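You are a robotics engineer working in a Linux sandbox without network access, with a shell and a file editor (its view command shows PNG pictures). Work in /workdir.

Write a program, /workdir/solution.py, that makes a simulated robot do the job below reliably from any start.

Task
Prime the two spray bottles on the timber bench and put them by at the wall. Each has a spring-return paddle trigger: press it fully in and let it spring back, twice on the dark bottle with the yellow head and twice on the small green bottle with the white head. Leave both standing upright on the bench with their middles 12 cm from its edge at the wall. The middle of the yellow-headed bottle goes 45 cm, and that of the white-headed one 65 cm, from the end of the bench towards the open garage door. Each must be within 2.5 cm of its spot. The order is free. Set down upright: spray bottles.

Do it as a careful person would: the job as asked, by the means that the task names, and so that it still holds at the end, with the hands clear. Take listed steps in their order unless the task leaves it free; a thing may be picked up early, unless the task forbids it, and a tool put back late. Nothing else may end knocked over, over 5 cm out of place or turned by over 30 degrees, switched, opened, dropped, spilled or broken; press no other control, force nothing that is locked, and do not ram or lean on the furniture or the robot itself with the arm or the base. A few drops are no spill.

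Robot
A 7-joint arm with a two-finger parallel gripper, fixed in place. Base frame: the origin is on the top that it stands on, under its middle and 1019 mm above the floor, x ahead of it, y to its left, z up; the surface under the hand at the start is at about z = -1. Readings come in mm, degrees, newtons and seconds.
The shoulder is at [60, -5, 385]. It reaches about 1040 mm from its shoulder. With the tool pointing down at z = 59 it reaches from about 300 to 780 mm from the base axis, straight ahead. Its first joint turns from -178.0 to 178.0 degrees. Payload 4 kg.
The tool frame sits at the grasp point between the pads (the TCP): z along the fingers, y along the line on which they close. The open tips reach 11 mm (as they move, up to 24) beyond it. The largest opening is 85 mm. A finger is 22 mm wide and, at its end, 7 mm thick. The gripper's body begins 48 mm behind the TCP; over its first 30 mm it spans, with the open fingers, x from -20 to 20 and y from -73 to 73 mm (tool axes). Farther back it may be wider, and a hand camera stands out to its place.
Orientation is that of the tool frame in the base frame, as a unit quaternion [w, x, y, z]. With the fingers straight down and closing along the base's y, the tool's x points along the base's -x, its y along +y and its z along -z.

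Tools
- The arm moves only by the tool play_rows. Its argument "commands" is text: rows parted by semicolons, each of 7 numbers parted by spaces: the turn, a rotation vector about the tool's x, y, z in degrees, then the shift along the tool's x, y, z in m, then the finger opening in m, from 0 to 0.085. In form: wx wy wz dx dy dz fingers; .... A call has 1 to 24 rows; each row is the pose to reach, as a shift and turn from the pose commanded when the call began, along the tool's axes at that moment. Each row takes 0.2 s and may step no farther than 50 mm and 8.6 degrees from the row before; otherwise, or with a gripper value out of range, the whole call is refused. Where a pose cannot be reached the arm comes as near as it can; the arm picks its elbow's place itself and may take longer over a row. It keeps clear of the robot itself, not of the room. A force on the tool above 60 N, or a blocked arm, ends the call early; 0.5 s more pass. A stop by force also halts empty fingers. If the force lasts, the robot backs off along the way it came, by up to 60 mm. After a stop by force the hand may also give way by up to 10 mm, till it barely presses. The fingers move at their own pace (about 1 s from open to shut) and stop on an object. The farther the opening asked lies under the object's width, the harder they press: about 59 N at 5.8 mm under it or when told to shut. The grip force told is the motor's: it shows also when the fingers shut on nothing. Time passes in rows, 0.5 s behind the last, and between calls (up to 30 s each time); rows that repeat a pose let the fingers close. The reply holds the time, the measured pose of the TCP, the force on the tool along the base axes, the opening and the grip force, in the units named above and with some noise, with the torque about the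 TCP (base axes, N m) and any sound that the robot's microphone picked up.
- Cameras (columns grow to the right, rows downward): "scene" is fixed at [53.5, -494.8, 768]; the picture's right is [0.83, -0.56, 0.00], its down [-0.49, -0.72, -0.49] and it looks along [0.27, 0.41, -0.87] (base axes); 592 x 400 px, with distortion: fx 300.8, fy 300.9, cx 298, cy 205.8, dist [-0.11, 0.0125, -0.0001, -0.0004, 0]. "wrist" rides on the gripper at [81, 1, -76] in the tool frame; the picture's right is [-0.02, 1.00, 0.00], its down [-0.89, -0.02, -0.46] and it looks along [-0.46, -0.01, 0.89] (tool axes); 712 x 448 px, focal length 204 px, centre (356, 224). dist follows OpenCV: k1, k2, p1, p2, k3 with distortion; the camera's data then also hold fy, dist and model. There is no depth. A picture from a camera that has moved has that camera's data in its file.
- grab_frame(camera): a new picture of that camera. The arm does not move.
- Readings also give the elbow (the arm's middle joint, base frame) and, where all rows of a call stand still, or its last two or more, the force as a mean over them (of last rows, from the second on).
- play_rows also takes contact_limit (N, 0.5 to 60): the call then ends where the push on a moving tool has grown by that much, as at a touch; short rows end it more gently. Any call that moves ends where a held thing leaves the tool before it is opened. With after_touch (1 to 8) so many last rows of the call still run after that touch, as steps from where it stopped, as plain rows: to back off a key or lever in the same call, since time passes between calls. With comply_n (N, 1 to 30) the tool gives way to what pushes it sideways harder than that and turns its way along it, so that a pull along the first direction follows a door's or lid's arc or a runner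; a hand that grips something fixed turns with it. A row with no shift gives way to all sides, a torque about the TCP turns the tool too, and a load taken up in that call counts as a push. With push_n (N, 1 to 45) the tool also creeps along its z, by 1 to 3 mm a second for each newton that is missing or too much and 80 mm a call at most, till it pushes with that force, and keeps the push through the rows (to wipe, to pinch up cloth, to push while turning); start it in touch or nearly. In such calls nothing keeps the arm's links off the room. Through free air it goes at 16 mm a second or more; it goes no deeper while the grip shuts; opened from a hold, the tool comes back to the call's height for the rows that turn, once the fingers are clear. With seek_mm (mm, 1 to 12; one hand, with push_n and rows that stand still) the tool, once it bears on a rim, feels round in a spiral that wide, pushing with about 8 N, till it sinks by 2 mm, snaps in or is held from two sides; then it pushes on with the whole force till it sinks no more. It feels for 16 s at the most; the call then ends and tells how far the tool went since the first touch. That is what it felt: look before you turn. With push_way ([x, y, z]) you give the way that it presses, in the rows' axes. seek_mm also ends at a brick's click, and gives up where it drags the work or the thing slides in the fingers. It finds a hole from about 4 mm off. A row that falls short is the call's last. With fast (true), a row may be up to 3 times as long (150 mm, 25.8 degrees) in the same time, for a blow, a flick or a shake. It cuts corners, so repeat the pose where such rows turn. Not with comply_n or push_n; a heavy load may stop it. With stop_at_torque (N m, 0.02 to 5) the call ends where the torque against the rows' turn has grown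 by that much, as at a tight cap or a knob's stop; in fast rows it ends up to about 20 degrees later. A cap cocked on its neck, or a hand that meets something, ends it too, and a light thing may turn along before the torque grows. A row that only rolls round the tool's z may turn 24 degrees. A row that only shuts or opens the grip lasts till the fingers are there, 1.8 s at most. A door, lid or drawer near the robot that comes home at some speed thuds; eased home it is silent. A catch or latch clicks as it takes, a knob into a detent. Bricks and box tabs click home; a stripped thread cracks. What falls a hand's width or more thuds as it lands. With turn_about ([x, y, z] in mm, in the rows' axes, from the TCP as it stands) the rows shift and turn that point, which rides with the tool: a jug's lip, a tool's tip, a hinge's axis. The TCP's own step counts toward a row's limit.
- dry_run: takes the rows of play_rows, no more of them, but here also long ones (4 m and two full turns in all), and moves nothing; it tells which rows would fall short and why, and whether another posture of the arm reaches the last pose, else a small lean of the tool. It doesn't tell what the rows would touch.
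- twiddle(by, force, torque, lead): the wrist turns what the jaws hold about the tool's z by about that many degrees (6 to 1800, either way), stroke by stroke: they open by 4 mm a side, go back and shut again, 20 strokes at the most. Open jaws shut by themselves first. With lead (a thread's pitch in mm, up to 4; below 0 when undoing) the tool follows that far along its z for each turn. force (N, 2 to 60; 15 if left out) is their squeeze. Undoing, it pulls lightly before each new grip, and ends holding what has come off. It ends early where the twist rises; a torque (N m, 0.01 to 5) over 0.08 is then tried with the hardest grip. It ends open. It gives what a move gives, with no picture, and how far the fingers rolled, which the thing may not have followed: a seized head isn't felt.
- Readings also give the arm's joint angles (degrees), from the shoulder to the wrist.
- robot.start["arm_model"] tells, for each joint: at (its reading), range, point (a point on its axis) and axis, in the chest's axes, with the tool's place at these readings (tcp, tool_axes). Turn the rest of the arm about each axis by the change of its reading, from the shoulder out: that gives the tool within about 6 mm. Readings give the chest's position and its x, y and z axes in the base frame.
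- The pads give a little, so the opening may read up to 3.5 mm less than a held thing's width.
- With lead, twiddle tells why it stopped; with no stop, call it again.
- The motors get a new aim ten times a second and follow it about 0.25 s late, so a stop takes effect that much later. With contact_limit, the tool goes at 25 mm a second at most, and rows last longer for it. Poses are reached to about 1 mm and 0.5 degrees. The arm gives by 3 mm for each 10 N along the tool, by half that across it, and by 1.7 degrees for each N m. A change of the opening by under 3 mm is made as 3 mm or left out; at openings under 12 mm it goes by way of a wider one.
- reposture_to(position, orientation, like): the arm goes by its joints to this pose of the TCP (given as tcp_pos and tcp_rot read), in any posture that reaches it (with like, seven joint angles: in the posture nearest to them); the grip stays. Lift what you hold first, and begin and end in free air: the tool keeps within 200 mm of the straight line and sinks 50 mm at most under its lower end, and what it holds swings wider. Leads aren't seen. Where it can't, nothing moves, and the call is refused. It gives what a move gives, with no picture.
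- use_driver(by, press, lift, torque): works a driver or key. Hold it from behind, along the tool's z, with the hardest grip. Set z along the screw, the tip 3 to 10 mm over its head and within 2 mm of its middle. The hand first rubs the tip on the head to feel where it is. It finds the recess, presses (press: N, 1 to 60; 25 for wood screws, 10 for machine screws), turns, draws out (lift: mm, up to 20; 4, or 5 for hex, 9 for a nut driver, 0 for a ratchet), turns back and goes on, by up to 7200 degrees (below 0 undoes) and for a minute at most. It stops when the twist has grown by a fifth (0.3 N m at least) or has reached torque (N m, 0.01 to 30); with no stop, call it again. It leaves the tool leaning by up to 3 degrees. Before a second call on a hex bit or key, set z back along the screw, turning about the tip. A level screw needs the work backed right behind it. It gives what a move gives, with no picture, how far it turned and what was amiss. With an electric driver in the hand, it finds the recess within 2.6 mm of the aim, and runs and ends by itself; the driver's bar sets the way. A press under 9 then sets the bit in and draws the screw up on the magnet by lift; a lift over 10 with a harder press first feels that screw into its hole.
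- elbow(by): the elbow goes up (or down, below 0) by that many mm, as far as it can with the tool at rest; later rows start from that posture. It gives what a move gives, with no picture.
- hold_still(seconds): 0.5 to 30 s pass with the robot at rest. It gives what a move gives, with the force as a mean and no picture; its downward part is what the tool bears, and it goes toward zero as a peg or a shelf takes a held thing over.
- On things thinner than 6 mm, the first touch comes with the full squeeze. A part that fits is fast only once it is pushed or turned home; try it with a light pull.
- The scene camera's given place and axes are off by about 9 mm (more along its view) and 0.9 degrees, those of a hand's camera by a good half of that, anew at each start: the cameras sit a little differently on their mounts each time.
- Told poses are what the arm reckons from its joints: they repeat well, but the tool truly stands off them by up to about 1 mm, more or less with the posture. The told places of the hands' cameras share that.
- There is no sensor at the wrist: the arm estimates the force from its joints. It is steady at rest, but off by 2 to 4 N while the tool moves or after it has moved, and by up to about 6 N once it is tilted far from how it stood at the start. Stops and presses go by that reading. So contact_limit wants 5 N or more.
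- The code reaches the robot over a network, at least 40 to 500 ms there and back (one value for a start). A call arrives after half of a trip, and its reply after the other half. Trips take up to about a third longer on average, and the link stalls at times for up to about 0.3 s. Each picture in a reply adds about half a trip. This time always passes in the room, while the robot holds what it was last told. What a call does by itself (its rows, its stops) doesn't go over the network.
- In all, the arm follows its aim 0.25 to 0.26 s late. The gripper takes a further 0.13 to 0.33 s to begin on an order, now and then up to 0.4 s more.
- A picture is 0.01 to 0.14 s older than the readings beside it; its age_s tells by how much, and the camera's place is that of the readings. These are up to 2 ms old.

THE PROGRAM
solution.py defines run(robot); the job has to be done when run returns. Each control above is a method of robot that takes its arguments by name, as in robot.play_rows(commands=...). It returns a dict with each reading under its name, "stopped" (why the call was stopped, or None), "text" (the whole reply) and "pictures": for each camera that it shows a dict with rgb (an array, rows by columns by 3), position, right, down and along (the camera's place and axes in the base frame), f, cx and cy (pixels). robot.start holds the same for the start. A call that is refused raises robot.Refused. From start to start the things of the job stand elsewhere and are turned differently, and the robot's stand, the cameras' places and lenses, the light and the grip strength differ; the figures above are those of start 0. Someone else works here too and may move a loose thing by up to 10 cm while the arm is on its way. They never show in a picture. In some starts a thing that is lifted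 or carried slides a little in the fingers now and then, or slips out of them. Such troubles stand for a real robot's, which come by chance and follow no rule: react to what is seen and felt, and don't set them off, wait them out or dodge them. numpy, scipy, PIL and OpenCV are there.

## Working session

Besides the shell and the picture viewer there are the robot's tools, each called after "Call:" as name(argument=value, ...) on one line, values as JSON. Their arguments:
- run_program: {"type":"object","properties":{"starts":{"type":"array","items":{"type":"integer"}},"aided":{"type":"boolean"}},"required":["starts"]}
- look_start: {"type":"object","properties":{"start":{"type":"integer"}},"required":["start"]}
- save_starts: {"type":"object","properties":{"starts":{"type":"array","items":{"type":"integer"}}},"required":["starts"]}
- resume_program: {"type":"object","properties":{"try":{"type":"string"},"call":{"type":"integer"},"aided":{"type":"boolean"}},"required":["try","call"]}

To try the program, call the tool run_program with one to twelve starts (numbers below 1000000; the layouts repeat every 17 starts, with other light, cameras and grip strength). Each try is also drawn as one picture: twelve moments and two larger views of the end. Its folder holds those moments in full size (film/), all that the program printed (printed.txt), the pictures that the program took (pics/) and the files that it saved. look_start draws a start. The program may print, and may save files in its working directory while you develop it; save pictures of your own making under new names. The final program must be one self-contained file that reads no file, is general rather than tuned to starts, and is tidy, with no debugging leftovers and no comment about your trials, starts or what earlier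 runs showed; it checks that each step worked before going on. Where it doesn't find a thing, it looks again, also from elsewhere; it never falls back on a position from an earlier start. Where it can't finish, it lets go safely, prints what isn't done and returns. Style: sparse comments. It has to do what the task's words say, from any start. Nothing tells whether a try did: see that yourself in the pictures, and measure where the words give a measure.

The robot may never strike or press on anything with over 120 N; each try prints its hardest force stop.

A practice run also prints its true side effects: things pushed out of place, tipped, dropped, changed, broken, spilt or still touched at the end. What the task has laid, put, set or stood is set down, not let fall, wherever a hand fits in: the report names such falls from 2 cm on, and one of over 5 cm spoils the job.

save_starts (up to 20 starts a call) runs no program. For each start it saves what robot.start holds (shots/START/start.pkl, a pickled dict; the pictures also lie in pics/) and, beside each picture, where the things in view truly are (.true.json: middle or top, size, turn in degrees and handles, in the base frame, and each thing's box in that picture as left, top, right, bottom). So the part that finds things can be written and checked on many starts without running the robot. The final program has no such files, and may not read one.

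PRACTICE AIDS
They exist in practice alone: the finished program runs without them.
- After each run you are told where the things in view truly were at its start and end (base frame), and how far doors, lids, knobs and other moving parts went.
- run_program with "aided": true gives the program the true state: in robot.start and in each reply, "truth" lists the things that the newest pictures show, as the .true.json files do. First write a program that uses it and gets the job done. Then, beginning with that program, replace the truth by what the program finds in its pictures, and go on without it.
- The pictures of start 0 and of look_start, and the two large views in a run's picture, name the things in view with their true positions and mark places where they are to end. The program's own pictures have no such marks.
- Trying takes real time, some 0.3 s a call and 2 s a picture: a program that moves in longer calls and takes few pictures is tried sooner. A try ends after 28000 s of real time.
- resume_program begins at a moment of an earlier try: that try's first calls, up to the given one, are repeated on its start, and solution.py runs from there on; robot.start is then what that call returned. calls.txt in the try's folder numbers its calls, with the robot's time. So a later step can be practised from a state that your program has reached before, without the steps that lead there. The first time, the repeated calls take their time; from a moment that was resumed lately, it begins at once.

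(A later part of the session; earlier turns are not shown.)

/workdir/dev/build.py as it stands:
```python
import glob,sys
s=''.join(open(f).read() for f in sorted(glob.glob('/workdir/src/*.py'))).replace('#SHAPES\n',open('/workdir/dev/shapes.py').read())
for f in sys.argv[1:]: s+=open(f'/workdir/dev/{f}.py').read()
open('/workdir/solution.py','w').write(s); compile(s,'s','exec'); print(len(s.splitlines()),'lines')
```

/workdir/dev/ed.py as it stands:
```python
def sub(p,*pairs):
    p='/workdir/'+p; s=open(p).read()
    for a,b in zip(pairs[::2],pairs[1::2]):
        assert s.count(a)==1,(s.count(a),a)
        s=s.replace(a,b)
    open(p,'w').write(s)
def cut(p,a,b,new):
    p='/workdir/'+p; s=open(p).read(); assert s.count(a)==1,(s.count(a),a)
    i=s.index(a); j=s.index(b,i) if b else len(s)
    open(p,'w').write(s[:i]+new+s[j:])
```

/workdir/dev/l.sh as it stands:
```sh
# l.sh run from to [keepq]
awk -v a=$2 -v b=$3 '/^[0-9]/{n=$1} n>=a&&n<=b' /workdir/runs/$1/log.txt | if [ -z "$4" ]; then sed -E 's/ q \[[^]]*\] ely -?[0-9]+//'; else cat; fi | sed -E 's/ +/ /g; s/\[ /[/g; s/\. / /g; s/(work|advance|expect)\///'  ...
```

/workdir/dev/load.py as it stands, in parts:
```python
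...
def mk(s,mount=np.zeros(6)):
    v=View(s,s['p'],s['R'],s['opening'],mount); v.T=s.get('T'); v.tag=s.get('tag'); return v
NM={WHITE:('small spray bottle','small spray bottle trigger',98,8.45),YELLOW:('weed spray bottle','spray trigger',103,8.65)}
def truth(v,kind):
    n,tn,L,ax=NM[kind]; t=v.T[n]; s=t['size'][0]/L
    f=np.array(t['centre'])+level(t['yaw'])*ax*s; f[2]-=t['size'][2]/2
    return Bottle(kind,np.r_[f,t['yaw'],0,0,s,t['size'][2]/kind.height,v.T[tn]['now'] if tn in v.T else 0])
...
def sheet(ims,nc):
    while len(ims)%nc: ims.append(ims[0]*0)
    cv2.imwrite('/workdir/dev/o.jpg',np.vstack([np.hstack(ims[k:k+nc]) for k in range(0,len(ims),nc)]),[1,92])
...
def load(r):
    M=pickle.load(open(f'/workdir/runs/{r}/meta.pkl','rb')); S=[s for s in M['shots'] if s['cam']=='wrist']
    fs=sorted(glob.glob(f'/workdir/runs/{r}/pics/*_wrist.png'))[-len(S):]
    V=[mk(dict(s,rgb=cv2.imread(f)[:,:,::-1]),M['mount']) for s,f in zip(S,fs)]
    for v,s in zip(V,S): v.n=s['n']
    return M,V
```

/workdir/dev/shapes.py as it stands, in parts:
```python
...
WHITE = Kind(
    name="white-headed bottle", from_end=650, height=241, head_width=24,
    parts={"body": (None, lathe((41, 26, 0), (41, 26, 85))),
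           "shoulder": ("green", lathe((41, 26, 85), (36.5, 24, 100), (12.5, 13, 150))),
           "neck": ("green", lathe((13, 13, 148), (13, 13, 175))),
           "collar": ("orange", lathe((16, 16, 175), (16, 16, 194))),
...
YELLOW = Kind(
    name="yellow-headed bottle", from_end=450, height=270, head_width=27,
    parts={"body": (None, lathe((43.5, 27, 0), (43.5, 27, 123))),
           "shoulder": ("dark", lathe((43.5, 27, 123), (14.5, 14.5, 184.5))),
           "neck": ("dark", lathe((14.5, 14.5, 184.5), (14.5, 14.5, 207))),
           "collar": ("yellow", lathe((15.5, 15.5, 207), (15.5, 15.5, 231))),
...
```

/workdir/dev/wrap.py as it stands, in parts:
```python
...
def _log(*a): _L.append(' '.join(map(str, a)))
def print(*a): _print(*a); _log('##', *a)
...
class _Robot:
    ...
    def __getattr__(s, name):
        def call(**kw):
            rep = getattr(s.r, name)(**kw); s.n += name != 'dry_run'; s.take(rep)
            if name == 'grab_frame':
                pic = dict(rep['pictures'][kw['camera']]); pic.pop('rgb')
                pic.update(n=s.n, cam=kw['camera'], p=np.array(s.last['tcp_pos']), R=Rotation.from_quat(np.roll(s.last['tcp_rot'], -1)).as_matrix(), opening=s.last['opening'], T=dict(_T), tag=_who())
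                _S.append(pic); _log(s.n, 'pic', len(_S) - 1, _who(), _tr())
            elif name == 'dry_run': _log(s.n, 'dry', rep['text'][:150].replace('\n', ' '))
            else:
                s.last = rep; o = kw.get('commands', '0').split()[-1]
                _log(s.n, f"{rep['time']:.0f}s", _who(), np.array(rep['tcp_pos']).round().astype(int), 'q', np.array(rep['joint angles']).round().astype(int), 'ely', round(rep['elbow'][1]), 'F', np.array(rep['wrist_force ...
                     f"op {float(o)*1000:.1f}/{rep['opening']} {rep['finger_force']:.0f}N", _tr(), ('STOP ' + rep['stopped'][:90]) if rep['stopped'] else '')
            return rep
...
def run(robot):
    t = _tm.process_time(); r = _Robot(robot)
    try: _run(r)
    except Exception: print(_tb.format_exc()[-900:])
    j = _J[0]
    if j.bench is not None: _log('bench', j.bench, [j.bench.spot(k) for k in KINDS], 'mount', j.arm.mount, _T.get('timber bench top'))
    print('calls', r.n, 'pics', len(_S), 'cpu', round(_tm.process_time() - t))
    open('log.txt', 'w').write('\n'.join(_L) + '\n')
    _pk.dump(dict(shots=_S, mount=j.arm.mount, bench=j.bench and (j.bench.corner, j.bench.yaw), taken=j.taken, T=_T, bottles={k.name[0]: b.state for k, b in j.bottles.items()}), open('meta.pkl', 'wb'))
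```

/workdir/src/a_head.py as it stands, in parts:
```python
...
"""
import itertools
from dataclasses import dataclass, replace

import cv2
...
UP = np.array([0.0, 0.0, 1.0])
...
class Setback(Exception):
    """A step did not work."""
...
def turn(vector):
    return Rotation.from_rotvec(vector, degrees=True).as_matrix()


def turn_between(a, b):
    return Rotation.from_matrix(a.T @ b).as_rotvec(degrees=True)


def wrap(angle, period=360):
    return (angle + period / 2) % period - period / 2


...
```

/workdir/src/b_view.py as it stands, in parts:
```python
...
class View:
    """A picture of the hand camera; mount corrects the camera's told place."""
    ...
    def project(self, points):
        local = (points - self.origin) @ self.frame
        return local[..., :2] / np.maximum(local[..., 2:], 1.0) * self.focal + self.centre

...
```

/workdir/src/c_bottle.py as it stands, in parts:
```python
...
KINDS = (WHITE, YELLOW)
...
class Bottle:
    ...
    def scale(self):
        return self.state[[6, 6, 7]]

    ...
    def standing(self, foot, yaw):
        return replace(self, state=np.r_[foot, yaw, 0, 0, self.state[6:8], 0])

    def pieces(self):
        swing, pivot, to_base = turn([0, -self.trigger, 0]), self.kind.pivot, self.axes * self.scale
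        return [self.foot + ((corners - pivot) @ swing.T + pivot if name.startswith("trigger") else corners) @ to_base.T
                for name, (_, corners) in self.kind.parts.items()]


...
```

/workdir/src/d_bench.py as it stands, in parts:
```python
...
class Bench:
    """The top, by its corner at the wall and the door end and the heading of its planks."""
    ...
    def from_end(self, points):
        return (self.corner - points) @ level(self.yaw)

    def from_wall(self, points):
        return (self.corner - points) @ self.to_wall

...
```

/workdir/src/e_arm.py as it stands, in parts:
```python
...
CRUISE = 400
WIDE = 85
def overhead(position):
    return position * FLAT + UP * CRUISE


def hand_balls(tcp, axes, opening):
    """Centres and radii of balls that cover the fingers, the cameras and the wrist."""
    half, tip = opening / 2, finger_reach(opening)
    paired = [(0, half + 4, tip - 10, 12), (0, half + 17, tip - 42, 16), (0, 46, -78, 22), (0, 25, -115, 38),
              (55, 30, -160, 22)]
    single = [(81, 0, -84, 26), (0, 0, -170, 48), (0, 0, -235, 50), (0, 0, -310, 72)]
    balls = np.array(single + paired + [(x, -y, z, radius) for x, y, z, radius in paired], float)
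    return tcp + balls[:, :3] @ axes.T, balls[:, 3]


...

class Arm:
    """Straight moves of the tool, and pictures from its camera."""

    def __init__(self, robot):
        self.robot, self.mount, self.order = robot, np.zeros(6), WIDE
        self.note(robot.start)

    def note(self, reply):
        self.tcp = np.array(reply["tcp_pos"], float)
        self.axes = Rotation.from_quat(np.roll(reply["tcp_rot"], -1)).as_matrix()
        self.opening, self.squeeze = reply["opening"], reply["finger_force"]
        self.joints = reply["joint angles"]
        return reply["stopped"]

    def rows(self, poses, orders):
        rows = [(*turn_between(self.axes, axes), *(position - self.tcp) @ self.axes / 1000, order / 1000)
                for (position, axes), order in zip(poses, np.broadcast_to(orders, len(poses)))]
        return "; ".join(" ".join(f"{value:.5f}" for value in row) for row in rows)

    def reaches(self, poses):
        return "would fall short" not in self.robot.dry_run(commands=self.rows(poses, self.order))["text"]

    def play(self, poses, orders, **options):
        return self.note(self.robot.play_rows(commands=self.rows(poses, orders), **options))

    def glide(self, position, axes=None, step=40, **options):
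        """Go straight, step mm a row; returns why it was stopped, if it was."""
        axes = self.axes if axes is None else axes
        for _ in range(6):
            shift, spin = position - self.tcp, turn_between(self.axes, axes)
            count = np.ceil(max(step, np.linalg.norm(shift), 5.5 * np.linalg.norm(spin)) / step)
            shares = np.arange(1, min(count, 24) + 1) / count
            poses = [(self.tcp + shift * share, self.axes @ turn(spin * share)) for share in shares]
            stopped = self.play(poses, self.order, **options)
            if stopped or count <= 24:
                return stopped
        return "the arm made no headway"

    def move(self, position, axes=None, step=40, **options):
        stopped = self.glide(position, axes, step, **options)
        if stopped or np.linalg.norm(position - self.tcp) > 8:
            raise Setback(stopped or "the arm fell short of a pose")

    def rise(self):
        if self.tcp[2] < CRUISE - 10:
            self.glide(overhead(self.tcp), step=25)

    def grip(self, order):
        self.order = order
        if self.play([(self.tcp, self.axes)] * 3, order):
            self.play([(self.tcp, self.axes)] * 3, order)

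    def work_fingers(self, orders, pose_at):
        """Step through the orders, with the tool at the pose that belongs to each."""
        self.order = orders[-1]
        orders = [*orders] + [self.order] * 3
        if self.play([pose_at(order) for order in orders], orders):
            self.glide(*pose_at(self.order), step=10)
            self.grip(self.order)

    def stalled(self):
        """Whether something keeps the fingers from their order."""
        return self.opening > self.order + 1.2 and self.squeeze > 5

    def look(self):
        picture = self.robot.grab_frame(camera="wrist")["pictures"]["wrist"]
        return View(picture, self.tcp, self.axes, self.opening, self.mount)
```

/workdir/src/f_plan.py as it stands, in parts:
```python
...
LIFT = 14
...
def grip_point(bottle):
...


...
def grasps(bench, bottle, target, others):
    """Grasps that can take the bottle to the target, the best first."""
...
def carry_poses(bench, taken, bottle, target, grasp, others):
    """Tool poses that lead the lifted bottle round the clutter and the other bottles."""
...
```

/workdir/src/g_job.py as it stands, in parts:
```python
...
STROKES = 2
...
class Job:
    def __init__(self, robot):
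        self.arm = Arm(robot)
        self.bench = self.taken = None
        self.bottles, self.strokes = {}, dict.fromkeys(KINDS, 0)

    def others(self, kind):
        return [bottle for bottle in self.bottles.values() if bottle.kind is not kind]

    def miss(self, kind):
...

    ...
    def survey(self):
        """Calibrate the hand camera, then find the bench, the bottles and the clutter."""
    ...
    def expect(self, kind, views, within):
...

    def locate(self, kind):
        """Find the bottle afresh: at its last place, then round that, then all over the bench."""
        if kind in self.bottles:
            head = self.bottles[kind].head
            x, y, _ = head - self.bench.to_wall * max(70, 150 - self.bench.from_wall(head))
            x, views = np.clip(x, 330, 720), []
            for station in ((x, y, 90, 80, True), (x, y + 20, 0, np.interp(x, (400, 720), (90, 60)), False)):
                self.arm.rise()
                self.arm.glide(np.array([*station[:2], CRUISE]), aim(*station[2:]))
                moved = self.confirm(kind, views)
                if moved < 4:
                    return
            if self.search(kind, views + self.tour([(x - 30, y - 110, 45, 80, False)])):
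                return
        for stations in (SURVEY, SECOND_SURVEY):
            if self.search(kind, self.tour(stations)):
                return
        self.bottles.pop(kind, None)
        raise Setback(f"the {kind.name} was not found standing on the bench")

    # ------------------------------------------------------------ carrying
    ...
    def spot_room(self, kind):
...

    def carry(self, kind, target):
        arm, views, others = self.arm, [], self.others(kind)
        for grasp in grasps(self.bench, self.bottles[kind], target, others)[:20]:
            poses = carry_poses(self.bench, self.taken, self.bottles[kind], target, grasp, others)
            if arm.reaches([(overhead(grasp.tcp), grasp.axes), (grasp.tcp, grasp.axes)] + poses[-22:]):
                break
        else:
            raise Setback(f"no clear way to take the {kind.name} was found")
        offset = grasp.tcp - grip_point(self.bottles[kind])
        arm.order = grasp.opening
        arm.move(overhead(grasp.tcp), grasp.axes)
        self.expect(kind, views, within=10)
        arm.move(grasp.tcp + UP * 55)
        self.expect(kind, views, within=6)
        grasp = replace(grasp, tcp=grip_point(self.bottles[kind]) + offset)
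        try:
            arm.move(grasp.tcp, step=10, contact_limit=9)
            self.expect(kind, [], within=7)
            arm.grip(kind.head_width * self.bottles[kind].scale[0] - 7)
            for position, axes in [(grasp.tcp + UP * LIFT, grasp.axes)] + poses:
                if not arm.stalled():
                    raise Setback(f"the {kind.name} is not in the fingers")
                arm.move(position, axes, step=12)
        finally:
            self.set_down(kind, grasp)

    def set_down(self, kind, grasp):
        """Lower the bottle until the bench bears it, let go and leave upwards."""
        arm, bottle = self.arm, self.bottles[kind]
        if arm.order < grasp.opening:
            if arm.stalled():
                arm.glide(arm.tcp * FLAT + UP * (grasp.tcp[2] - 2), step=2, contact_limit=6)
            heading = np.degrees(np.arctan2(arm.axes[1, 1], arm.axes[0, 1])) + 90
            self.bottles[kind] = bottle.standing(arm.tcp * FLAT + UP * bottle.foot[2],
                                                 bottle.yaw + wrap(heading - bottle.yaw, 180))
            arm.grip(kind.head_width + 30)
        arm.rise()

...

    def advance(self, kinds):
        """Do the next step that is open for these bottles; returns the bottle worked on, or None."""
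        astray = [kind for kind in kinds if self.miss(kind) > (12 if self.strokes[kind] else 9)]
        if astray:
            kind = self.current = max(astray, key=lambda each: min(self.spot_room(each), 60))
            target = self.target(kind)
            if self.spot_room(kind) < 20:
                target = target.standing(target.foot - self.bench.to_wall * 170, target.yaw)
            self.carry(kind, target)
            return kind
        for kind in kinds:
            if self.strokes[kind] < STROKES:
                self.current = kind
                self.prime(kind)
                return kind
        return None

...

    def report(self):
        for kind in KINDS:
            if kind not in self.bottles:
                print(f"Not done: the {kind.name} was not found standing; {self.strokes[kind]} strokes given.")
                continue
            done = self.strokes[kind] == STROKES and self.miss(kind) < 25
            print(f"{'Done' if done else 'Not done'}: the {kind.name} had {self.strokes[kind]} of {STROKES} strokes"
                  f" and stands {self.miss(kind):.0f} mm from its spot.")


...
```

```bash
cd /workdir && cat > dev/sum.py <<'E'
exec(open('/workdir/dev/load.py').read())
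import re,os
for r in sorted(sum((glob.glob(f'/workdir/runs/{a}*') for a in sys.argv[1:]),[])):
    M=pickle.load(open(r+'/meta.pkl','rb')); T=M['T']; L=open(r+'/log.txt').read(); s=os.path.basename(r)
    b=T.get('timber bench top')
    if b and M['bench']:
        o=np.array(b['top']); B=Bench(*M['bench']); R=turn(UP*B.yaw)
        s+=f" B({B.from_end(o)-695:.0f},{B.from_wall(o)-280:.0f},{B.corner[2]-o[2]:.0f},{B.yaw-b['yaw']:.1f})"
        for k,gx in ((WHITE,45),(YELLOW,245)):
            t=T[NM[k][0]]; s+=f" {(((t['centre']-o)@R)[:2]-[gx,160]).round().astype(int)}"
    tilts=[int(x) for x in re.findall(r' t(\d+) ',L)] or [0]
    post=L[L.find(' dry '):]
    sup=[float(x.split()[-1]) for x in re.findall(r'g0\.0 d .* sup ([0-9. na]+?) (?:err|$)',post,re.M)]
    err=np.array([np.fromstring(x,sep=' ') for x in re.findall(r'g0\.0 d .*err \[(.*)\]',post)] or [np.zeros(6)])
    q=np.array([np.fromstring(x,sep=' ') for x in re.findall(r' q \[([^]]*)\]',post)]); ely=max(int(x) for x in re.findall(r'ely (-?\d+)',L))
    N=max(int(x) for x in re.findall(r' (\d+)N',L))
    print(s,f"tilt{max(tilts)} sup{np.nanmin(sup):.2f} err{abs(err).max(0)[:4].round().astype(int)} q357 {abs(q).max(0)[[2,4,6]].astype(int)} ely{ely} {N}N carries{L.count(' dry ')} setb{L.count('Setback')}")
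E
python3 dev/sum.py 016; for r in 12 14 15 16; do echo == $r; sh dev/l.sh 016_start$r 18 70 | grep -E "carry|##" | grep -vE " (399|400|401|402)\]" | sed -E 's/ g-0//g; s/STOP stopped in row/STOP/'| cut -c1-150; done
```

```text
016_start10 B(-2,-4,1,-0.3) [-5 -3] [-8 -1] tilt1 sup0.69 err[1 1 1 2] q357 [20 74 98] ely115 24N carries2 setb0
016_start12 B(-1,-4,0,-0.1) [-6 -4] [-9  2] tilt3 sup0.70 err[1 1 1 1] q357 [26 81 92] ely160 44N carries3 setb0
016_start14 B(-3,1,2,0.3) [-2 -1] [-9  3] tilt6 sup0.11 err[ 3 14  2  7] q357 [57 92 91] ely179 80N carries3 setb0
016_start15 B(-1,-1,1,0.2) [-7 -2] [-4  0] tilt1 sup0.74 err[2 1 1 1] q357 [46 84 97] ely168 72N carries3 setb1
016_start16 B(-1,-6,2,-0.3) [-3 -7] [-7 -2] tilt4 sup0.12 err[ 4 18  2  7] q357 [64 96 85] ely223 26N carries4 setb1
016_start3 B(-3,-5,3,-0.5) [  3 -10] [-3  0] tilt1 sup0.72 err[1 1 2 1] q357 [53 96 90] ely232 20N carries2 setb0
016_start6 B(-1,-2,1,-0.3) [-4 -2] [-3  0] tilt1 sup0.79 err[1 1 2 1] q357 [50 96 94] ely206 28N carries2 setb0
016_start7 B(-1,-2,-0,-0.1) [ 1 -3] [-9 -2] tilt1 sup0.76 err[1 2 3 1] q357 [ 46  84 100] ely155 23N carries2 setb0
016_start9 B(0,-4,-0,-0.5) [-4 -6] [-2 -1] tilt1 sup0.77 err[1 2 1 1] q357 [54 85 86] ely185 51N carries2 setb0
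== 12
20 34s carry [493 -75 275] F [1.6 -0.2 0.1] op 54.0/54.4 0N s[484 -75 111] y3 t0 z-6 w[807 145 130] y-26 t0 z-6 
22 38s carry [493 -74 221] F [1.4 0.5 0.1] op 54.0/54.4 0N s[484 -75 111] y3 t0 z-6 w[807 145 130] y-26 t0 z-6 
24 41s carry [493 -74 220] F [0.4 -0.1 -0.6] op 18.2/24.8 44N s[484 -75 111] y3 t0 z-6 w[807 145 130] y-26 t0 z-6 
25 43s carry [493 -74 234] F [0.5 -0.4 -6.2] op 18.2/24.8 43N s[484 -75 125] y3 t0 z8 w[807 145 130] y-26 t0 z-6 
26 48s carry [476 190 237] F [0.3 -0.6 2.7] op 18.2/25.6 14N s[467 183 112] y3 t3 z-7 w[807 145 130] y-26 t0 z-6 
27 49s carry/set_down [476 190 237] F [1.4 0.8 0.5] op 18.2/25.6 44N s[467 183 112] y3 t3 z-7 w[807 145 130] y-26 t0 z-6 STOP 3: the force on the tool
28 51s carry/set_down [476 190 237] F [0 -0.6 -0.8] op 54.0/54.0 0N s[469 177 111] y3 t0 z-6 w[807 145 130] y-26 t0 z-6 
36 63s carry [477 177 275] F [1.4 0.5 0.5] op 54.0/54.0 0N s[469 177 111] y3 t0 z-6 w[807 145 130] y-26 t0 z-6 
38 66s carry [477 177 219] F [1.6 1 0.3] op 54.0/54.0 0N s[469 177 111] y3 t0 z-6 w[807 145 130] y-26 t0 z-6 
40 69s carry [477 178 220] F [1.6 1.1 0.7] op 18.2/24.8 43N s[469 177 111] y3 t0 z-6 w[807 145 130] y-26 t0 z-6 
41 70s carry [478 178 234] F [-0.1 1.7 -7.6] op 18.2/24.8 43N s[469 177 125] y3 t0 z8 w[807 145 130] y-26 t0 z-6 
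42 71s carry [476 189 233] F [1 -0.3 -7 ] op 18.2/24.8 43N s[466 189 125] y3 t1 z7 w[807 145 130] y-26 t0 z-6 
43 73s carry/set_down [476 190 220] F [2.3 0.2 -5.2] op 18.2/24.8 43N s[466 190 111] y3 t1 z-6 w[807 145 130] y-26 t0 z-6 STOP 8: the force on the too
44 75s carry/set_down [476 190 220] F [1.4 -1 0 ] op 54.0/54.4 0N s[465 190 111] y2 t0 z-6 w[807 145 130] y-26 t0 z-6 
50 86s carry [815 141 313] F [0.9 0.9 -0.2] op 56.7/57.6 0N s[465 190 111] y2 t0 z-6 w[807 145 130] y-26 t0 z-6 
52 89s carry [816 140 257] F [2.5 0.7 -0.2] op 56.7/57.6 0N s[465 190 111] y2 t0 z-6 w[807 145 130] y-26 t0 z-6 
54 92s carry [816 140 258] F [2.4 -0.6 1.5] op 19.6/26.4 42N s[465 190 111] y2 t0 z-6 w[807 143 130] y-18 t0 z-6 
55 93s carry [815 141 268] F [1.3 0 -7.3] op 19.6/26.4 43N s[465 190 111] y2 t0 z-6 w[805 145 140] y-18 t1 z3 
56 96s carry [676 198 274] F [1.7 0.6 -5.8] op 19.6/25.6 40N s[465 190 111] y2 t0 z-6 w[668 199 144] y-10 t0 z7 
57 99s carry/set_down [677 199 261] F [1.6 0.1 -4.8] op 19.6/25.6 40N s[465 190 111] y2 t0 z-6 w[669 201 131] y-9 t1 z-7 STOP 10: the force on the too
58 100s carry/set_down [677 199 261] F [2 1.5 -0.3] op 57.0/57.2 0N s[465 190 111] y2 t0 z-6 w[670 201 130] y-9 t0 z-6 
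== 14
20 46s carry [462 -10 249] F [-0.2 0 1.3] op 54.0/54.5 0N s[453 -11 99] y6 t0 z-7 w[746 247 128] y-21 t0 z-7 
22 50s carry [462 -10 196] F [-0.9 -0.3 1.4] op 54.0/54.5 0N s[453 -11 99] y6 t0 z-7 w[746 247 128] y-21 t0 z-7 
24 53s carry [462 -10 196] F [-0.8 -0.8 1.5] op 17.5/24.1 78N s[453 -11 99] y6 t0 z-7 w[746 247 128] y-21 t0 z-7 
25 54s carry [461 -9 207] F [-0.7 1.4 -5.4] op 17.5/24.1 77N s[453 -10 106] y6 t1 z-1 w[746 247 128] y-21 t0 z-7 
26 59s carry [391 187 213] F [-1 -2.2 5.1] op 17.5/25.2 80N s[388 177 101] y6 t6 z-8 w[746 247 128] y-21 t0 z-7 
27 60s carry/set_down [391 187 213] F [-0.7 -1.7 3.1] op 17.5/25.2 79N s[388 177 101] y6 t6 z-8 w[746 247 128] y-21 t0 z-7 STOP 3: the force on the to
28 62s carry/set_down [391 188 213] F [-0.9 -0.2 1.2] op 54.0/54.5 0N s[389 170 100] y6 t2 z-7 w[746 247 128] y-21 t0 z-7 
38 84s carry [398 168 250] F [-0.6 -0.7 0.9] op 54.0/54.5 0N s[389 167 99] y6 t0 z-7 w[746 247 128] y-21 t0 z-7 
40 88s carry [398 167 195] F [-0.8 0.4 1.6] op 54.0/54.5 0N s[389 167 99] y6 t0 z-7 w[746 247 128] y-21 t0 z-7 
42 91s carry [398 168 195] F [-0.6 0.9 1.9] op 17.5/24.1 78N s[389 167 99] y6 t0 z-7 w[746 247 128] y-21 t0 z-7 
43 92s carry [398 167 208] F [-0.5 0.1 -5.5] op 17.5/24.1 78N s[389 166 112] y6 t0 z6 w[746 247 128] y-21 t0 z-7 
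44 94s carry [391 188 210] F [-1.2 -0.9 -5.4] op 17.5/24.1 78N s[383 188 114] y6 t0 z8 w[746 247 128] y-21 t0 z-7 
45 97s carry/set_down [391 189 195] F [-0.4 -0.5 -3.2] op 17.5/24.1 77N s[383 188 99] y6 t0 z-7 w[746 247 128] y-21 t0 z-7 STOP 9: the force on the to
46 99s carry/set_down [391 189 195] F [-0.5 -0.7 2.7] op 54.0/54.5 0N s[384 188 99] y6 t0 z-7 w[746 247 128] y-21 t0 z-7 
52 112s carry [753 242 308] F [-1.2 -0.2 0.5] op 63.6/63.5 0N s[384 188 99] y6 t0 z-7 w[746 247 128] y-21 t0 z-7 
54 116s carry [755 243 252] F [-0.6 -0.3 0.5] op 63.6/63.5 0N s[384 188 99] y6 t0 z-7 w[746 247 128] y-21 t0 z-7 
56 120s carry [755 244 253] F [-1.9 -0.1 2 ] op 19.8/26.1 77N s[384 188 99] y6 t0 z-7 w[746 244 128] y0 t0 z-7 
57 122s carry [756 243 266] F [-0.8 1 -5.3] op 19.8/26.1 77N s[384 188 99] y6 t0 z-7 w[746 244 141] y-1 t0 z7 
58 126s carry [589 208 266] F [-0.2 0.5 -4.5] op 19.8/26.1 77N s[384 188 99] y6 t0 z-7 w[579 210 140] y-5 t1 z5 
59 129s carry/set_down [590 208 253] F [-1.5 0.4 -1.6] op 19.8/26.1 77N s[384 188 99] y6 t0 z-7 w[580 210 128] y-5 t0 z-7 STOP 8: the force on the too
60 131s carry/set_down [590 208 253] F [-1.5 0.1 0.9] op 57.0/57.1 0N s[384 188 99] y6 t0 z-7 w[580 210 128] y-5 t0 z-7 
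== 15
20 36s carry [247 179 273] F [1.5 -0.7 2.2] op 54.0/54.5 0N s[236 180 111] y0 t0 z-4 w[792 262 125] y-25 t0 z-4 
22 39s carry [247 180 218] F [1.8 0.1 2.3] op 54.0/54.5 0N s[236 180 111] y0 t0 z-4 w[792 262 125] y-25 t0 z-4 
24 41s carry [247 180 218] F [1.7 0.8 3 ] op 18.2/25.3 72N s[236 180 111] y0 t0 z-4 w[792 262 125] y-25 t0 z-4 
25 42s carry [247 181 232] F [2.5 -1 -5.3] op 18.2/25.3 72N s[236 181 125] y0 t0 z10 w[792 262 125] y-25 t0 z-4 
26 46s carry [409 218 231] F [1.6 -0.5 -6.3] op 18.2/25.3 71N s[398 218 124] y0 t0 z8 w[792 262 125] y-25 t0 z-4 
27 48s carry/set_down [409 218 218] F [0.5 -0.9 -5.6] op 18.2/25.3 71N s[398 218 111] y0 t0 z-5 w[792 262 125] y-25 t0 z-4 STOP 8: the force on the to
28 50s carry/set_down [409 218 218] F [0.6 -1.4 0 ] op 54.0/54.5 0N s[397 218 111] y0 t0 z-4 w[792 262 125] y-25 t0 z-4 
34 62s carry [799 258 302] F [2.7 -1.5 -0.6] op 72.5/72.5 0N s[397 218 111] y0 t0 z-4 w[792 262 125] y-25 t0 z-4 
36 65s carry [800 258 246] F [3.1 0 -1.2] op 72.5/72.5 0N s[397 218 111] y0 t0 z-4 w[792 262 125] y-25 t0 z-4 
38 68s carry [801 259 250] F [4.5 -0.5 2.4] op 18.9/25.5 71N s[397 218 111] y0 t0 z-4 w[789 259 125] y4 t0 z-4 
39 69s carry [799 258 252] F [3.7 -0.9 -7.7] op 18.9/25.5 71N s[397 218 111] y0 t0 z-4 w[785 257 128] y4 t1 z-3 
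40 70s carry/set_down [800 258 250] F [2.5 -1.2 -5.5] op 18.9/25.5 71N s[397 218 111] y0 t0 z-4 w[788 258 126] y4 t1 z-5 
41 73s carry/set_down [801 259 250] F [2.1 -2 -0.9] op 57.0/57.5 0N s[397 218 111] y0 t0 z-4 w[787 258 125] y5 t0 z-4 
## Setback: the arm fell short of a pose.
49 85s carry [796 258 302] F [2.2 -1.8 1.3] op 57.0/57.5 0N s[397 218 111] y0 t0 z-4 w[787 258 125] y5 t0 z-4 
51 88s carry [797 258 246] F [2.6 -0.4 0.6] op 57.0/57.5 0N s[397 218 111] y0 t0 z-4 w[787 258 125] y5 t0 z-4 
53 90s carry [797 258 247] F [2.8 -0.5 0.9] op 18.9/25.3 72N s[397 218 111] y0 t0 z-4 w[787 258 125] y5 t0 z-4 
54 92s carry [797 259 261] F [1.8 -0.4 -5.5] op 18.9/25.3 71N s[397 218 111] y0 t0 z-4 w[788 258 139] y5 t0 z9 
55 97s carry [609 219 260] F [2.5 0.9 -5.6] op 18.9/25.3 71N s[397 218 111] y0 t0 z-4 w[599 219 139] y5 t0 z8 
56 99s carry/set_down [609 220 247] F [3 -0.8 -2.5] op 18.9/25.3 71N s[397 218 111] y0 t0 z-4 w[599 220 126] y5 t0 z-5 
57 101s carry/set_down [609 220 247] F [2.1 -1.2 -0.4] op 57.0/57.5 0N s[397 218 111] y0 t0 z-4 w[600 220 125] y5 t0 z-4 
58 103s carry/set_down [608 220 398] F [2.7 -2 -0.2] op 57.0/57.5 0N s[397 218 111] y0 t0 z-4 w[600 220 125] y5 t0 z-4 
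== 16
20 35s carry [528 -17 270] F [-1.8 -1.4 0.8] op 54.0/54.4 0N s[519 -17 111] y5 t0 z-3 w[771 116 132] y-16 t0 z-3 
22 38s carry [528 -18 215] F [-0.1 -0.1 0.1] op 54.0/54.4 0N s[519 -17 111] y5 t0 z-3 w[771 116 132] y-16 t0 z-3 
24 40s carry [528 -18 215] F [0.2 0.2 0 ] op 17.8/24.4 24N s[519 -18 111] y5 t0 z-3 w[771 116 132] y-16 t0 z-3 
25 41s carry [529 -17 229] F [-0.6 0 -6.4] op 17.8/24.4 24N s[519 -17 125] y5 t0 z12 w[771 116 132] y-16 t0 z-3 
26 46s carry [444 205 230] F [0 -2 -0.7] op 17.8/25.6 26N s[440 197 112] y5 t4 z-4 w[771 116 132] y-16 t0 z-3 
27 47s carry/set_down [444 205 230] F [-0.1 -0.5 -2.8] op 17.8/25.6 26N s[440 197 112] y5 t4 z-4 w[771 116 132] y-16 t0 z-3 STOP 3: the force on the t
28 49s carry/set_down [445 205 230] F [-0.1 -0.5 -1.4] op 54.0/54.0 0N s[442 189 111] y5 t0 z-3 w[771 116 132] y-16 t0 z-3 
38 64s carry [452 187 270] F [-0.8 -0.2 -0.1] op 54.0/54.0 0N s[442 188 111] y5 t0 z-3 w[771 116 132] y-16 t0 z-3 
40 68s carry [451 188 215] F [-1.8 0.4 1 ] op 54.0/54.0 0N s[442 188 111] y5 t0 z-3 w[771 116 132] y-16 t0 z-3 
42 70s carry [451 188 215] F [-1.8 0.9 1 ] op 17.8/24.4 24N s[442 188 111] y5 t0 z-3 w[771 116 132] y-16 t0 z-3 
43 71s carry [451 190 230] F [-2.8 -0.1 4.2] op 17.8/24.4 3N s[441 189 111] y5 t0 z-3 w[771 116 132] y-16 t0 z-3 
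44 74s carry/set_down [451 190 230] F [-0.9 -0.2 -1.4] op 54.0/54.0 0N s[441 189 111] y5 t0 z-3 w[771 116 132] y-16 t0 z-3 
## Setback: the white-headed bottle is not in the fingers.
50 85s carry [450 189 270] F [-1.2 -0.5 -1.5] op 54.0/54.0 0N s[441 189 111] y5 t0 z-3 w[771 116 132] y-16 t0 z-3 
52 88s carry [450 189 215] F [0 -0.2 0 ] op 54.0/54.0 0N s[441 189 111] y5 t0 z-3 w[771 116 132] y-16 t0 z-3 
54 90s carry [450 189 215] F [-0.4 0.6 -0.3] op 17.8/24.4 24N s[441 188 111] y5 t0 z-3 w[771 116 132] y-16 t0 z-3 
55 91s carry [449 188 229] F [0.5 -1 -6.7] op 17.8/24.4 24N s[440 188 125] y5 t0 z11 w[771 116 132] y-16 t0 z-3 
56 92s carry [447 205 229] F [-0.3 -1.5 -6.3] op 17.8/24.4 24N s[438 204 125] y5 t0 z11 w[771 116 132] y-16 t0 z-3 
57 95s carry/set_down [446 206 215] F [-0.6 0 -3 ] op 17.8/24.4 24N s[437 204 111] y5 t0 z-3 w[771 116 132] y-16 t0 z-3 STOP 9: the force on the tool 
58 97s carry/set_down [446 206 215] F [-0.3 0.1 -0.3] op 54.0/54.0 0N s[437 203 111] y5 t0 z-3 w[771 116 132] y-16 t0 z-3 
64 108s carry [780 113 312] F [-0.7 -0.4 -0.5] op 57.0/57.1 0N s[437 203 111] y5 t0 z-3 w[771 116 132] y-16 t0 z-3 
66 111s carry [779 113 256] F [-1.1 -0.4 0.3] op 57.0/57.1 0N s[437 203 111] y5 t0 z-3 w[771 116 132] y-16 t0 z-3 
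68 114s carry [779 114 256] F [-1 -0.4 0.4] op 18.3/24.4 21N s[437 203 111] y5 t0 z-3 w[771 116 132] y-16 t0 z-3 
69 115s carry [780 112 271] F [0.2 0 -5.4] op 18.3/24.4 21N s[437 203 111] y5 t0 z-3 w[772 114 146] y-16 t0 z12 
70 119s carry [646 221 272] F [-0.3 -1 -5.8] op 18.3/24.4 21N s[437 203 111] y5 t0 z-3 w[636 222 148] y-8 t1 z13 
```

```bash
cd /workdir && for r in 3 6; do grep -E " q \[" runs/016_start$r/log.txt | grep -v stroke | sed -E 's/ F \[.*//; s/ +/ /g; s/\[ /[/g; s/(work|advance)\///' | awk 'NR<12||NR%2==0' | cut -d' ' -f3-; echo; done; cat > dev/t8.py <<'E'
exec(open('dev/load.py').read())
cal=pickle.load(open('dev/cal.pkl','rb')); ims=[]
for r,(m,z) in list(cal.items())[:3]:
    S=pickle.load(open(r+'/shots.pkl','rb'))
    for k in KINDS:
        s=[s for s in S if s['tag']=='held'+NM[k][0][0]][-1]; s['opening']=26; v=mk(s,m); b=truth(v,k)
        im=v.rgb[:,:,::-1].copy(); im[v.clear==0]//=2; im[v.clear==0,0]+=60
        for p in b.pieces(): cv2.polylines(im,[cv2.convexHull(v.project(p).astype(np.int32))],True,(0,0,255))
        ims.append(cv2.resize(im[120:,200:520],None,fx=1.4,fy=1.4))
sheet(ims[::2]+ims[1::2],3)
E
python3 dev/t8.py
```

```text
survey [617 -139 401] q [6 42 48 54 -30 94 -148] ely 21
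survey [521 0 399] q [33 27 52 82 -21 81 -160] ely 99
survey [519 0 400] q [20 22 31 82 -12 79 -79] ely 51
survey/tour [420 100 400] q [24 10 10 97 -1 73 -14] ely 25
survey/tour [540 -120 398] q [-3 11 20 102 -17 46 31] ely -10
survey/tour [780 -80 400] q [2 36 19 69 -25 44 24] ely 1
survey/tour [760 127 400] q [30 35 29 72 -16 42 -2] ely 115
survey/tour [660 101 400] q [19 45 40 46 -38 97 -82] ely 91
survey/tour [440 20 400] q [22 15 45 98 -29 81 -61] ely 36
carry [584 77 401] q [25 24 25 79 -12 69 8] ely 68
carry [584 77 270] q [24 31 23 94 -16 48 12] ely 84
carry [583 76 215] q [22 36 21 98 -19 40 14] ely 87
carry [583 76 229] q [22 34 21 97 -18 42 14] ely 83
carry/set_down [436 239 230] q [56 27 28 112 -14 35 -14] ely 158
carry/set_down [435 239 400] q [61 14 32 95 -4 64 -22] ely 87
locate [443 189 400] q [54 16 35 92 -8 71 -18] ely 91
carry [803 186 316] q [35 53 38 53 -19 54 -23] ely 188
carry [804 188 262] q [35 56 37 57 -19 47 -23] ely 197
carry [634 262 279] q [58 40 41 90 -14 32 -25] ely 228
carry/set_down [634 261 262] q [57 41 40 92 -15 29 -25] ely 232
locate [642 192 400] q [30 46 46 47 -42 97 -89] ely 146
prime [440 142 154] q [-6 70 22 104 -72 97 -1] ely -45
prime [428 232 153] q [3 68 17 109 -80 91 -1] ely 18
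prime/back_off [442 142 154] q [-5 70 22 102 -71 98 -2] ely -43
locate [451 166 399] q [54 18 51 93 -25 76 -87] ely 106
prime [611 168 190] q [-2 65 20 86 -85 90 -28] ely -16
prime [619 258 190] q [6 64 17 88 -91 83 -30] ely 37
prime/back_off [607 173 189] q [-1 65 20 89 -86 89 -27] ely -14
locate [641 196 399] q [30 46 45 47 -40 96 -90] ely 144

survey [542 -57 400] q [19 28 43 77 -19 82 -157] ely 59
survey [519 1 400] q [28 24 43 82 -17 80 -165] ely 77
survey [521 -1 400] q [15 22 23 81 -9 79 -82] ely 37
survey/tour [419 100 400] q [18 10 4 97 0 73 -15] ely 18
survey/tour [541 -119 399] q [-8 11 13 102 -16 46 30] ely -17
survey/tour [779 -82 400] q [-2 35 13 69 -20 43 21] ely -13
survey/tour [760 130 400] q [26 35 22 72 -9 41 -6] ely 100
survey/tour [661 101 399] q [17 45 34 45 -33 96 -84] ely 79
survey/tour [439 20 401] q [15 14 36 98 -27 80 -63] ely 20
carry [443 -16 400] q [18 4 22 105 -2 62 0] ely 4
carry [443 -17 258] q [17 16 24 121 -12 35 11] ely 29
carry [442 -17 203] q [12 23 19 126 -18 24 17] ely 29
carry [442 -16 217] q [14 21 20 125 -17 26 15] ely 30
carry/set_down [417 194 204] q [52 26 25 120 -11 28 -24] ely 145
carry/set_down [416 195 400] q [59 9 30 100 1 64 -34] ely 54
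carry [783 122 400] q [29 45 32 52 -9 60 -25] ely 139
carry [782 122 255] q [31 51 31 68 -12 39 -26] ely 164
carry [782 121 270] q [31 50 32 67 -12 41 -26] ely 163
carry/set_down [616 179 256] q [54 38 39 100 -6 26 -37] ely 205
carry/set_down [616 179 401] q [58 27 45 87 -2 48 -36] ely 162
prime [392 83 401] q [41 4 50 108 -25 72 -77] ely 19
prime [398 144 145] q [-17 69 12 119 -74 84 11] ely -118
prime/back_off [403 195 145] q [-12 70 8 121 -82 81 12] ely -86
prime/back_off [393 86 400] q [26 4 32 108 -23 71 -81] ely 9
prime [568 74 400] q [17 26 32 81 -35 78 -86] ely 49
prime [585 134 184] q [-14 61 7 102 -86 77 -18] ely -93
prime/back_off [598 183 185] q [-9 60 4 103 -92 72 -18] ely -65
prime/back_off [562 78 399] q [24 26 42 83 -38 78 -86] ely 71
locate [411 125 400] q [46 9 41 101 -17 72 -90] ely 46
```

View /workdir/dev/o.jpg

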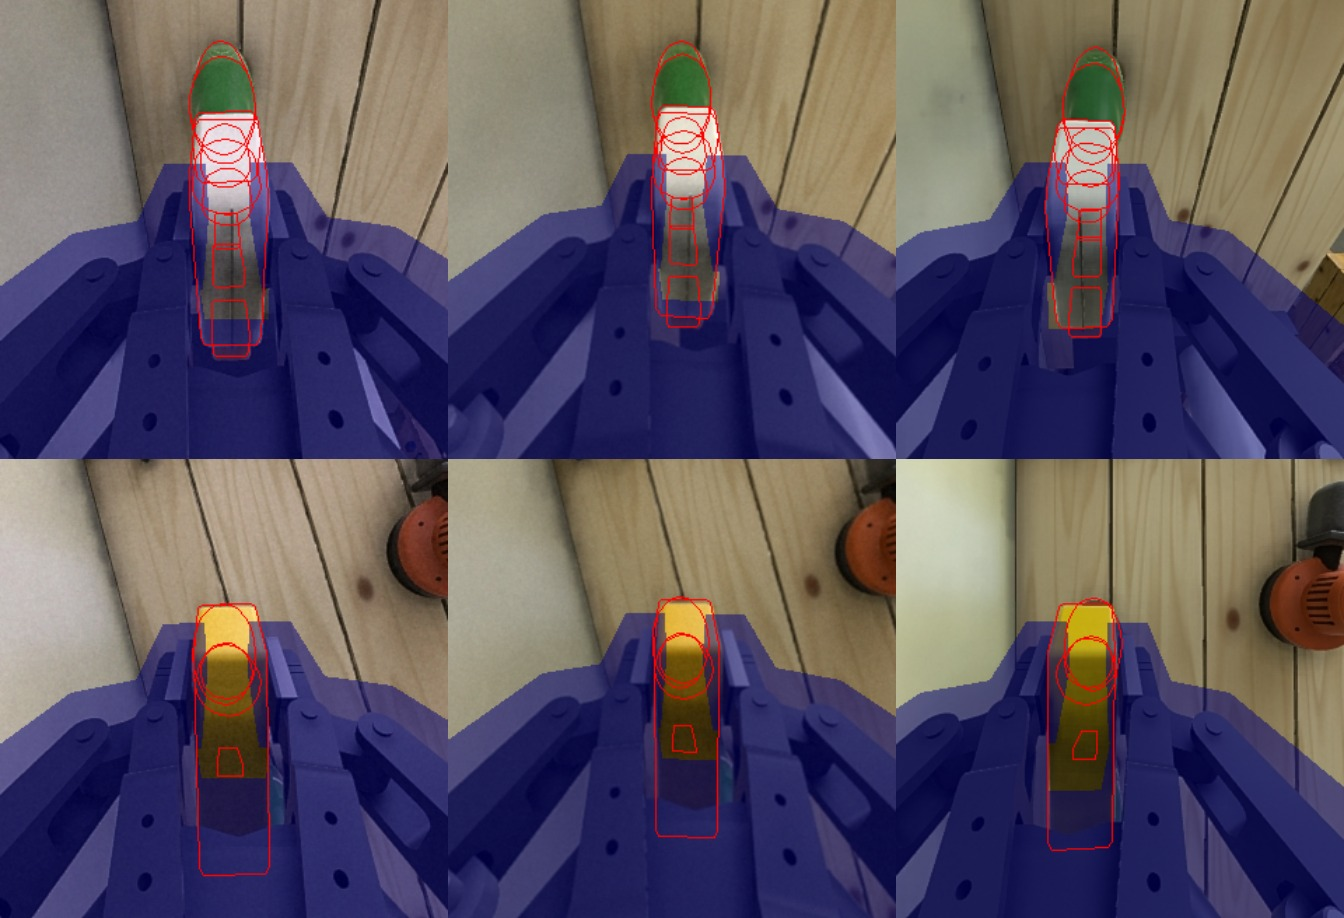

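```bash
cd /workdir && python3 - <<'E'
exec(open('dev/ed.py').read())
cut('src/e_arm.py','class Arm:',None,'''class Arm:
    """Straight moves of the tool, and pictures from its camera."""

    def __init__(self, robot):
        self.robot, self.mount, self.order = robot, np.zeros(6), WIDE
        self.note(robot.start)

    def note(self, reply):
        self.tcp = np.array(reply["tcp_pos"], float)
        self.axes = Rotation.from_quat(np.roll(reply["tcp_rot"], -1)).as_matrix()
        self.commanded = self.tcp, self.axes
        self.opening, self.squeeze = reply["opening"], reply["finger_force"]
        self.force, self.joints = np.array(reply["wrist_force"], float), reply["joint angles"]

    def rows(self, poses, orders):
        origin, frame = self.commanded
        rows = [(*turn_between(frame, axes), *(position - origin) @ frame / 1000, order / 1000)
                for (position, axes), order in zip(poses, np.broadcast_to(orders, len(poses)))]
        return "; ".join(" ".join(f"{value:.5f}" for value in row) for row in rows)

    def reaches(self, poses):
        return "would fall short" not in self.robot.dry_run(commands=self.rows(poses, self.order))["text"]

    def play(self, poses, orders, **options):
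        reply = self.robot.play_rows(commands=self.rows(poses, orders), **options)
        self.note(reply)
        if not reply["stopped"] and self.stalled() and np.linalg.norm(poses[-1][0] - self.tcp) < 10:
            self.commanded = poses[-1]  # under load the arm stands off its command
        return reply["stopped"]

    def glide(self, position, axes=None, step=40, **options):
        """Go straight, step mm a row; returns why it was stopped, if it was."""
        goal = position, self.commanded[1] if axes is None else axes
        for _ in range(6):
            poses = poses_between(self.commanded, goal, step)
            stopped = self.play(poses[:24], self.order, **options)
            if stopped or len(poses) <= 24:
                return stopped
        return "the arm made no headway"

    def move(self, position, axes=None, step=40, **options):
        stopped = self.glide(position, axes, step, **options)
        if stopped or np.linalg.norm(position - self.tcp) > 10:
            raise Setback(stopped or "the arm fell short of a pose")

    def rise(self):
        if self.tcp[2] < CRUISE - 10:
            self.glide(overhead(self.tcp), step=25)

    def raise_elbow(self):
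        """Keeps the elbow from leaning over towards the wall."""
        with suppress(self.robot.Refused):
            self.note(self.robot.elbow(by=100))

    def grip(self, order):
        self.order = order
        if self.play([self.commanded] * 3, order):
            self.play([self.commanded] * 3, order)

    def work_fingers(self, orders, pose_at):
        """Step through the orders, with the tool at the pose that belongs to each."""
        self.order = orders[-1]
        orders = [*orders] + [self.order] * 3
        if self.play([pose_at(order) for order in orders], orders):
            self.glide(*pose_at(self.order), step=10)
            self.grip(self.order)

    def stalled(self):
        """Whether something keeps the fingers from their order."""
        return self.opening > self.order + 1.2 and self.squeeze > 5

    def look(self):
        picture = self.robot.grab_frame(camera="wrist")["pictures"]["wrist"]
        return View(picture, self.tcp, self.axes, self.opening, self.mount)


''')
sub('src/e_arm.py','def hand_balls','''def poses_between(start, goal, step):
    """Even steps from one pose to another; a degree counts as 5.5 mm."""
    shift, spin = goal[0] - start[0], turn_between(start[1], goal[1])
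    count = np.ceil(max(step, np.linalg.norm(shift), 5.5 * np.linalg.norm(spin)) / step)
    return [(start[0] + shift * share, start[1] @ turn(spin * share)) for share in np.arange(1, count + 1) / count]


def hand_balls''')
sub('src/a_head.py','import itertools\n','import itertools\nfrom contextlib import suppress\n')
sub('src/g_job.py','''        self.bottles, self.strokes = {}, dict.fromkeys(KINDS, 0)
''','''        self.bottles, self.strokes = {}, dict.fromkeys(KINDS, 0)
        self.tries_left = dict.fromkeys(KINDS, 12)
        self.touched = set()  # handled since they were last located
        self.checked = set()  # located since anything was last handled
''','''    def locate(self, kind):
        """Find the bottle afresh: at its last place, then round that, then all over the bench."""
''','''    def locate(self, kind):
        """Find the bottle afresh: at its last place, then round that, then all over the bench."""
        self.touched.discard(kind)
        self.checked.add(kind)
''','''        self.bottles.pop(kind, None)
''','''        self.bottles.pop(kind, None)
        self.tries_left[kind] -= 5
''')
cut('src/g_job.py','    def carry(self','    def set_down','''    def carry(self, kind):
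        """Take the bottle by its head and stand it on its spot, or aside while the other bottle is on that."""
        arm, views, others, target = self.arm, [], self.others(kind), self.target(kind)
        if self.spot_room(kind) < 20:
            target = target.standing(target.foot - self.bench.to_wall * 170, target.yaw)
        arm.raise_elbow()
        for grasp in grasps(self.bench, self.bottles[kind], target, others)[:20]:
            poses = carry_poses(self.bench, self.taken, self.bottles[kind], target, grasp, others)
            if arm.reaches([(overhead(grasp.tcp), grasp.axes), (grasp.tcp, grasp.axes)] + poses[-22:]):
                break
        else:
            raise Setback(f"no clear way to take the {kind.name} was found")
        offset = grasp.tcp - grip_point(self.bottles[kind])
        arm.order = grasp.opening
        arm.move(overhead(grasp.tcp), grasp.axes)
        arm.raise_elbow()
        self.expect(kind, views, within=10)
        arm.move(grasp.tcp + UP * 55, grasp.axes)
        self.expect(kind, views, within=6)
        grasp = replace(grasp, tcp=grip_point(self.bottles[kind]) + offset)
        try:
            arm.move(grasp.tcp, grasp.axes, step=10, contact_limit=9)
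            self.expect(kind, [], within=7)
            self.haul(kind, grasp, poses)
        finally:
            self.set_down(kind, grasp)

    def haul(self, kind, grasp, poses):
        """Grip, lift and go through the poses in short legs, feeling for the bottle's weight after each."""
        arm, empty = self.arm, self.arm.force[2]
        arm.grip(kind.head_width * self.bottles[kind].scale[0] - 7)
        if not arm.stalled():
            raise Setback(f"the fingers missed the {kind.name}")
        arm.move(grasp.tcp + UP * LIFT, grasp.axes, step=7)
        weight = empty - arm.force[2]
        if weight < 1.5:
            raise Setback(f"the {kind.name} did not come up with the fingers")
        for pose in poses:
            for leg in poses_between(arm.commanded, pose, 40):
                laden = arm.force[2]
                arm.move(*leg, step=10.5)
                if not arm.stalled() or arm.force[2] - laden > max(2.8, weight / 2):
                    raise Setback(f"the {kind.name} slipped")

''')
cut('src/g_job.py','    def advance(self','    def report','''    def open_steps(self):
        """The steps that are still to do, the most urgent first."""
        kinds = [kind for kind in KINDS if self.tries_left[kind] > 0]
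        yield from ((self.locate, kind) for kind in kinds if kind in self.touched or kind not in self.bottles)
        astray = [kind for kind in kinds if self.miss(kind) > (12 if self.strokes[kind] else 8)]
        yield from ((self.carry, kind) for kind in sorted(astray, key=lambda kind: -min(self.spot_room(kind), 60)))
        yield from ((self.prime, kind) for kind in kinds if self.strokes[kind] < STROKES)
        yield from ((self.locate, kind) for kind in kinds if kind not in self.checked)

    def work(self):
        self.survey()
        for _ in range(70):
            step, kind = next(self.open_steps(), (None, None))
            if step is None:
                return
            if step != self.locate:
                self.touched.add(kind)
                self.checked.clear()
            try:
                step(kind)
            except (Setback, self.arm.robot.Refused) as why:
                print(f"Setback: {why}.")
                self.tries_left[kind] -= 1

''')
sub('dev/wrap.py',"""            rep = getattr(s.r, name)(**kw); s.n""","""            try: rep = getattr(s.r, name)(**kw)
            except s.Refused as e: _log('REFUSED', name, e); raise
            s.n""","""                s.last = rep; o""","""                if name == 'elbow': _log('  elbow:', rep['text'][:140].replace('\\n', ' '))
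                s.last = rep; o""")
E
python3 dev/build.py wrap
```

```text
1129 lines
```

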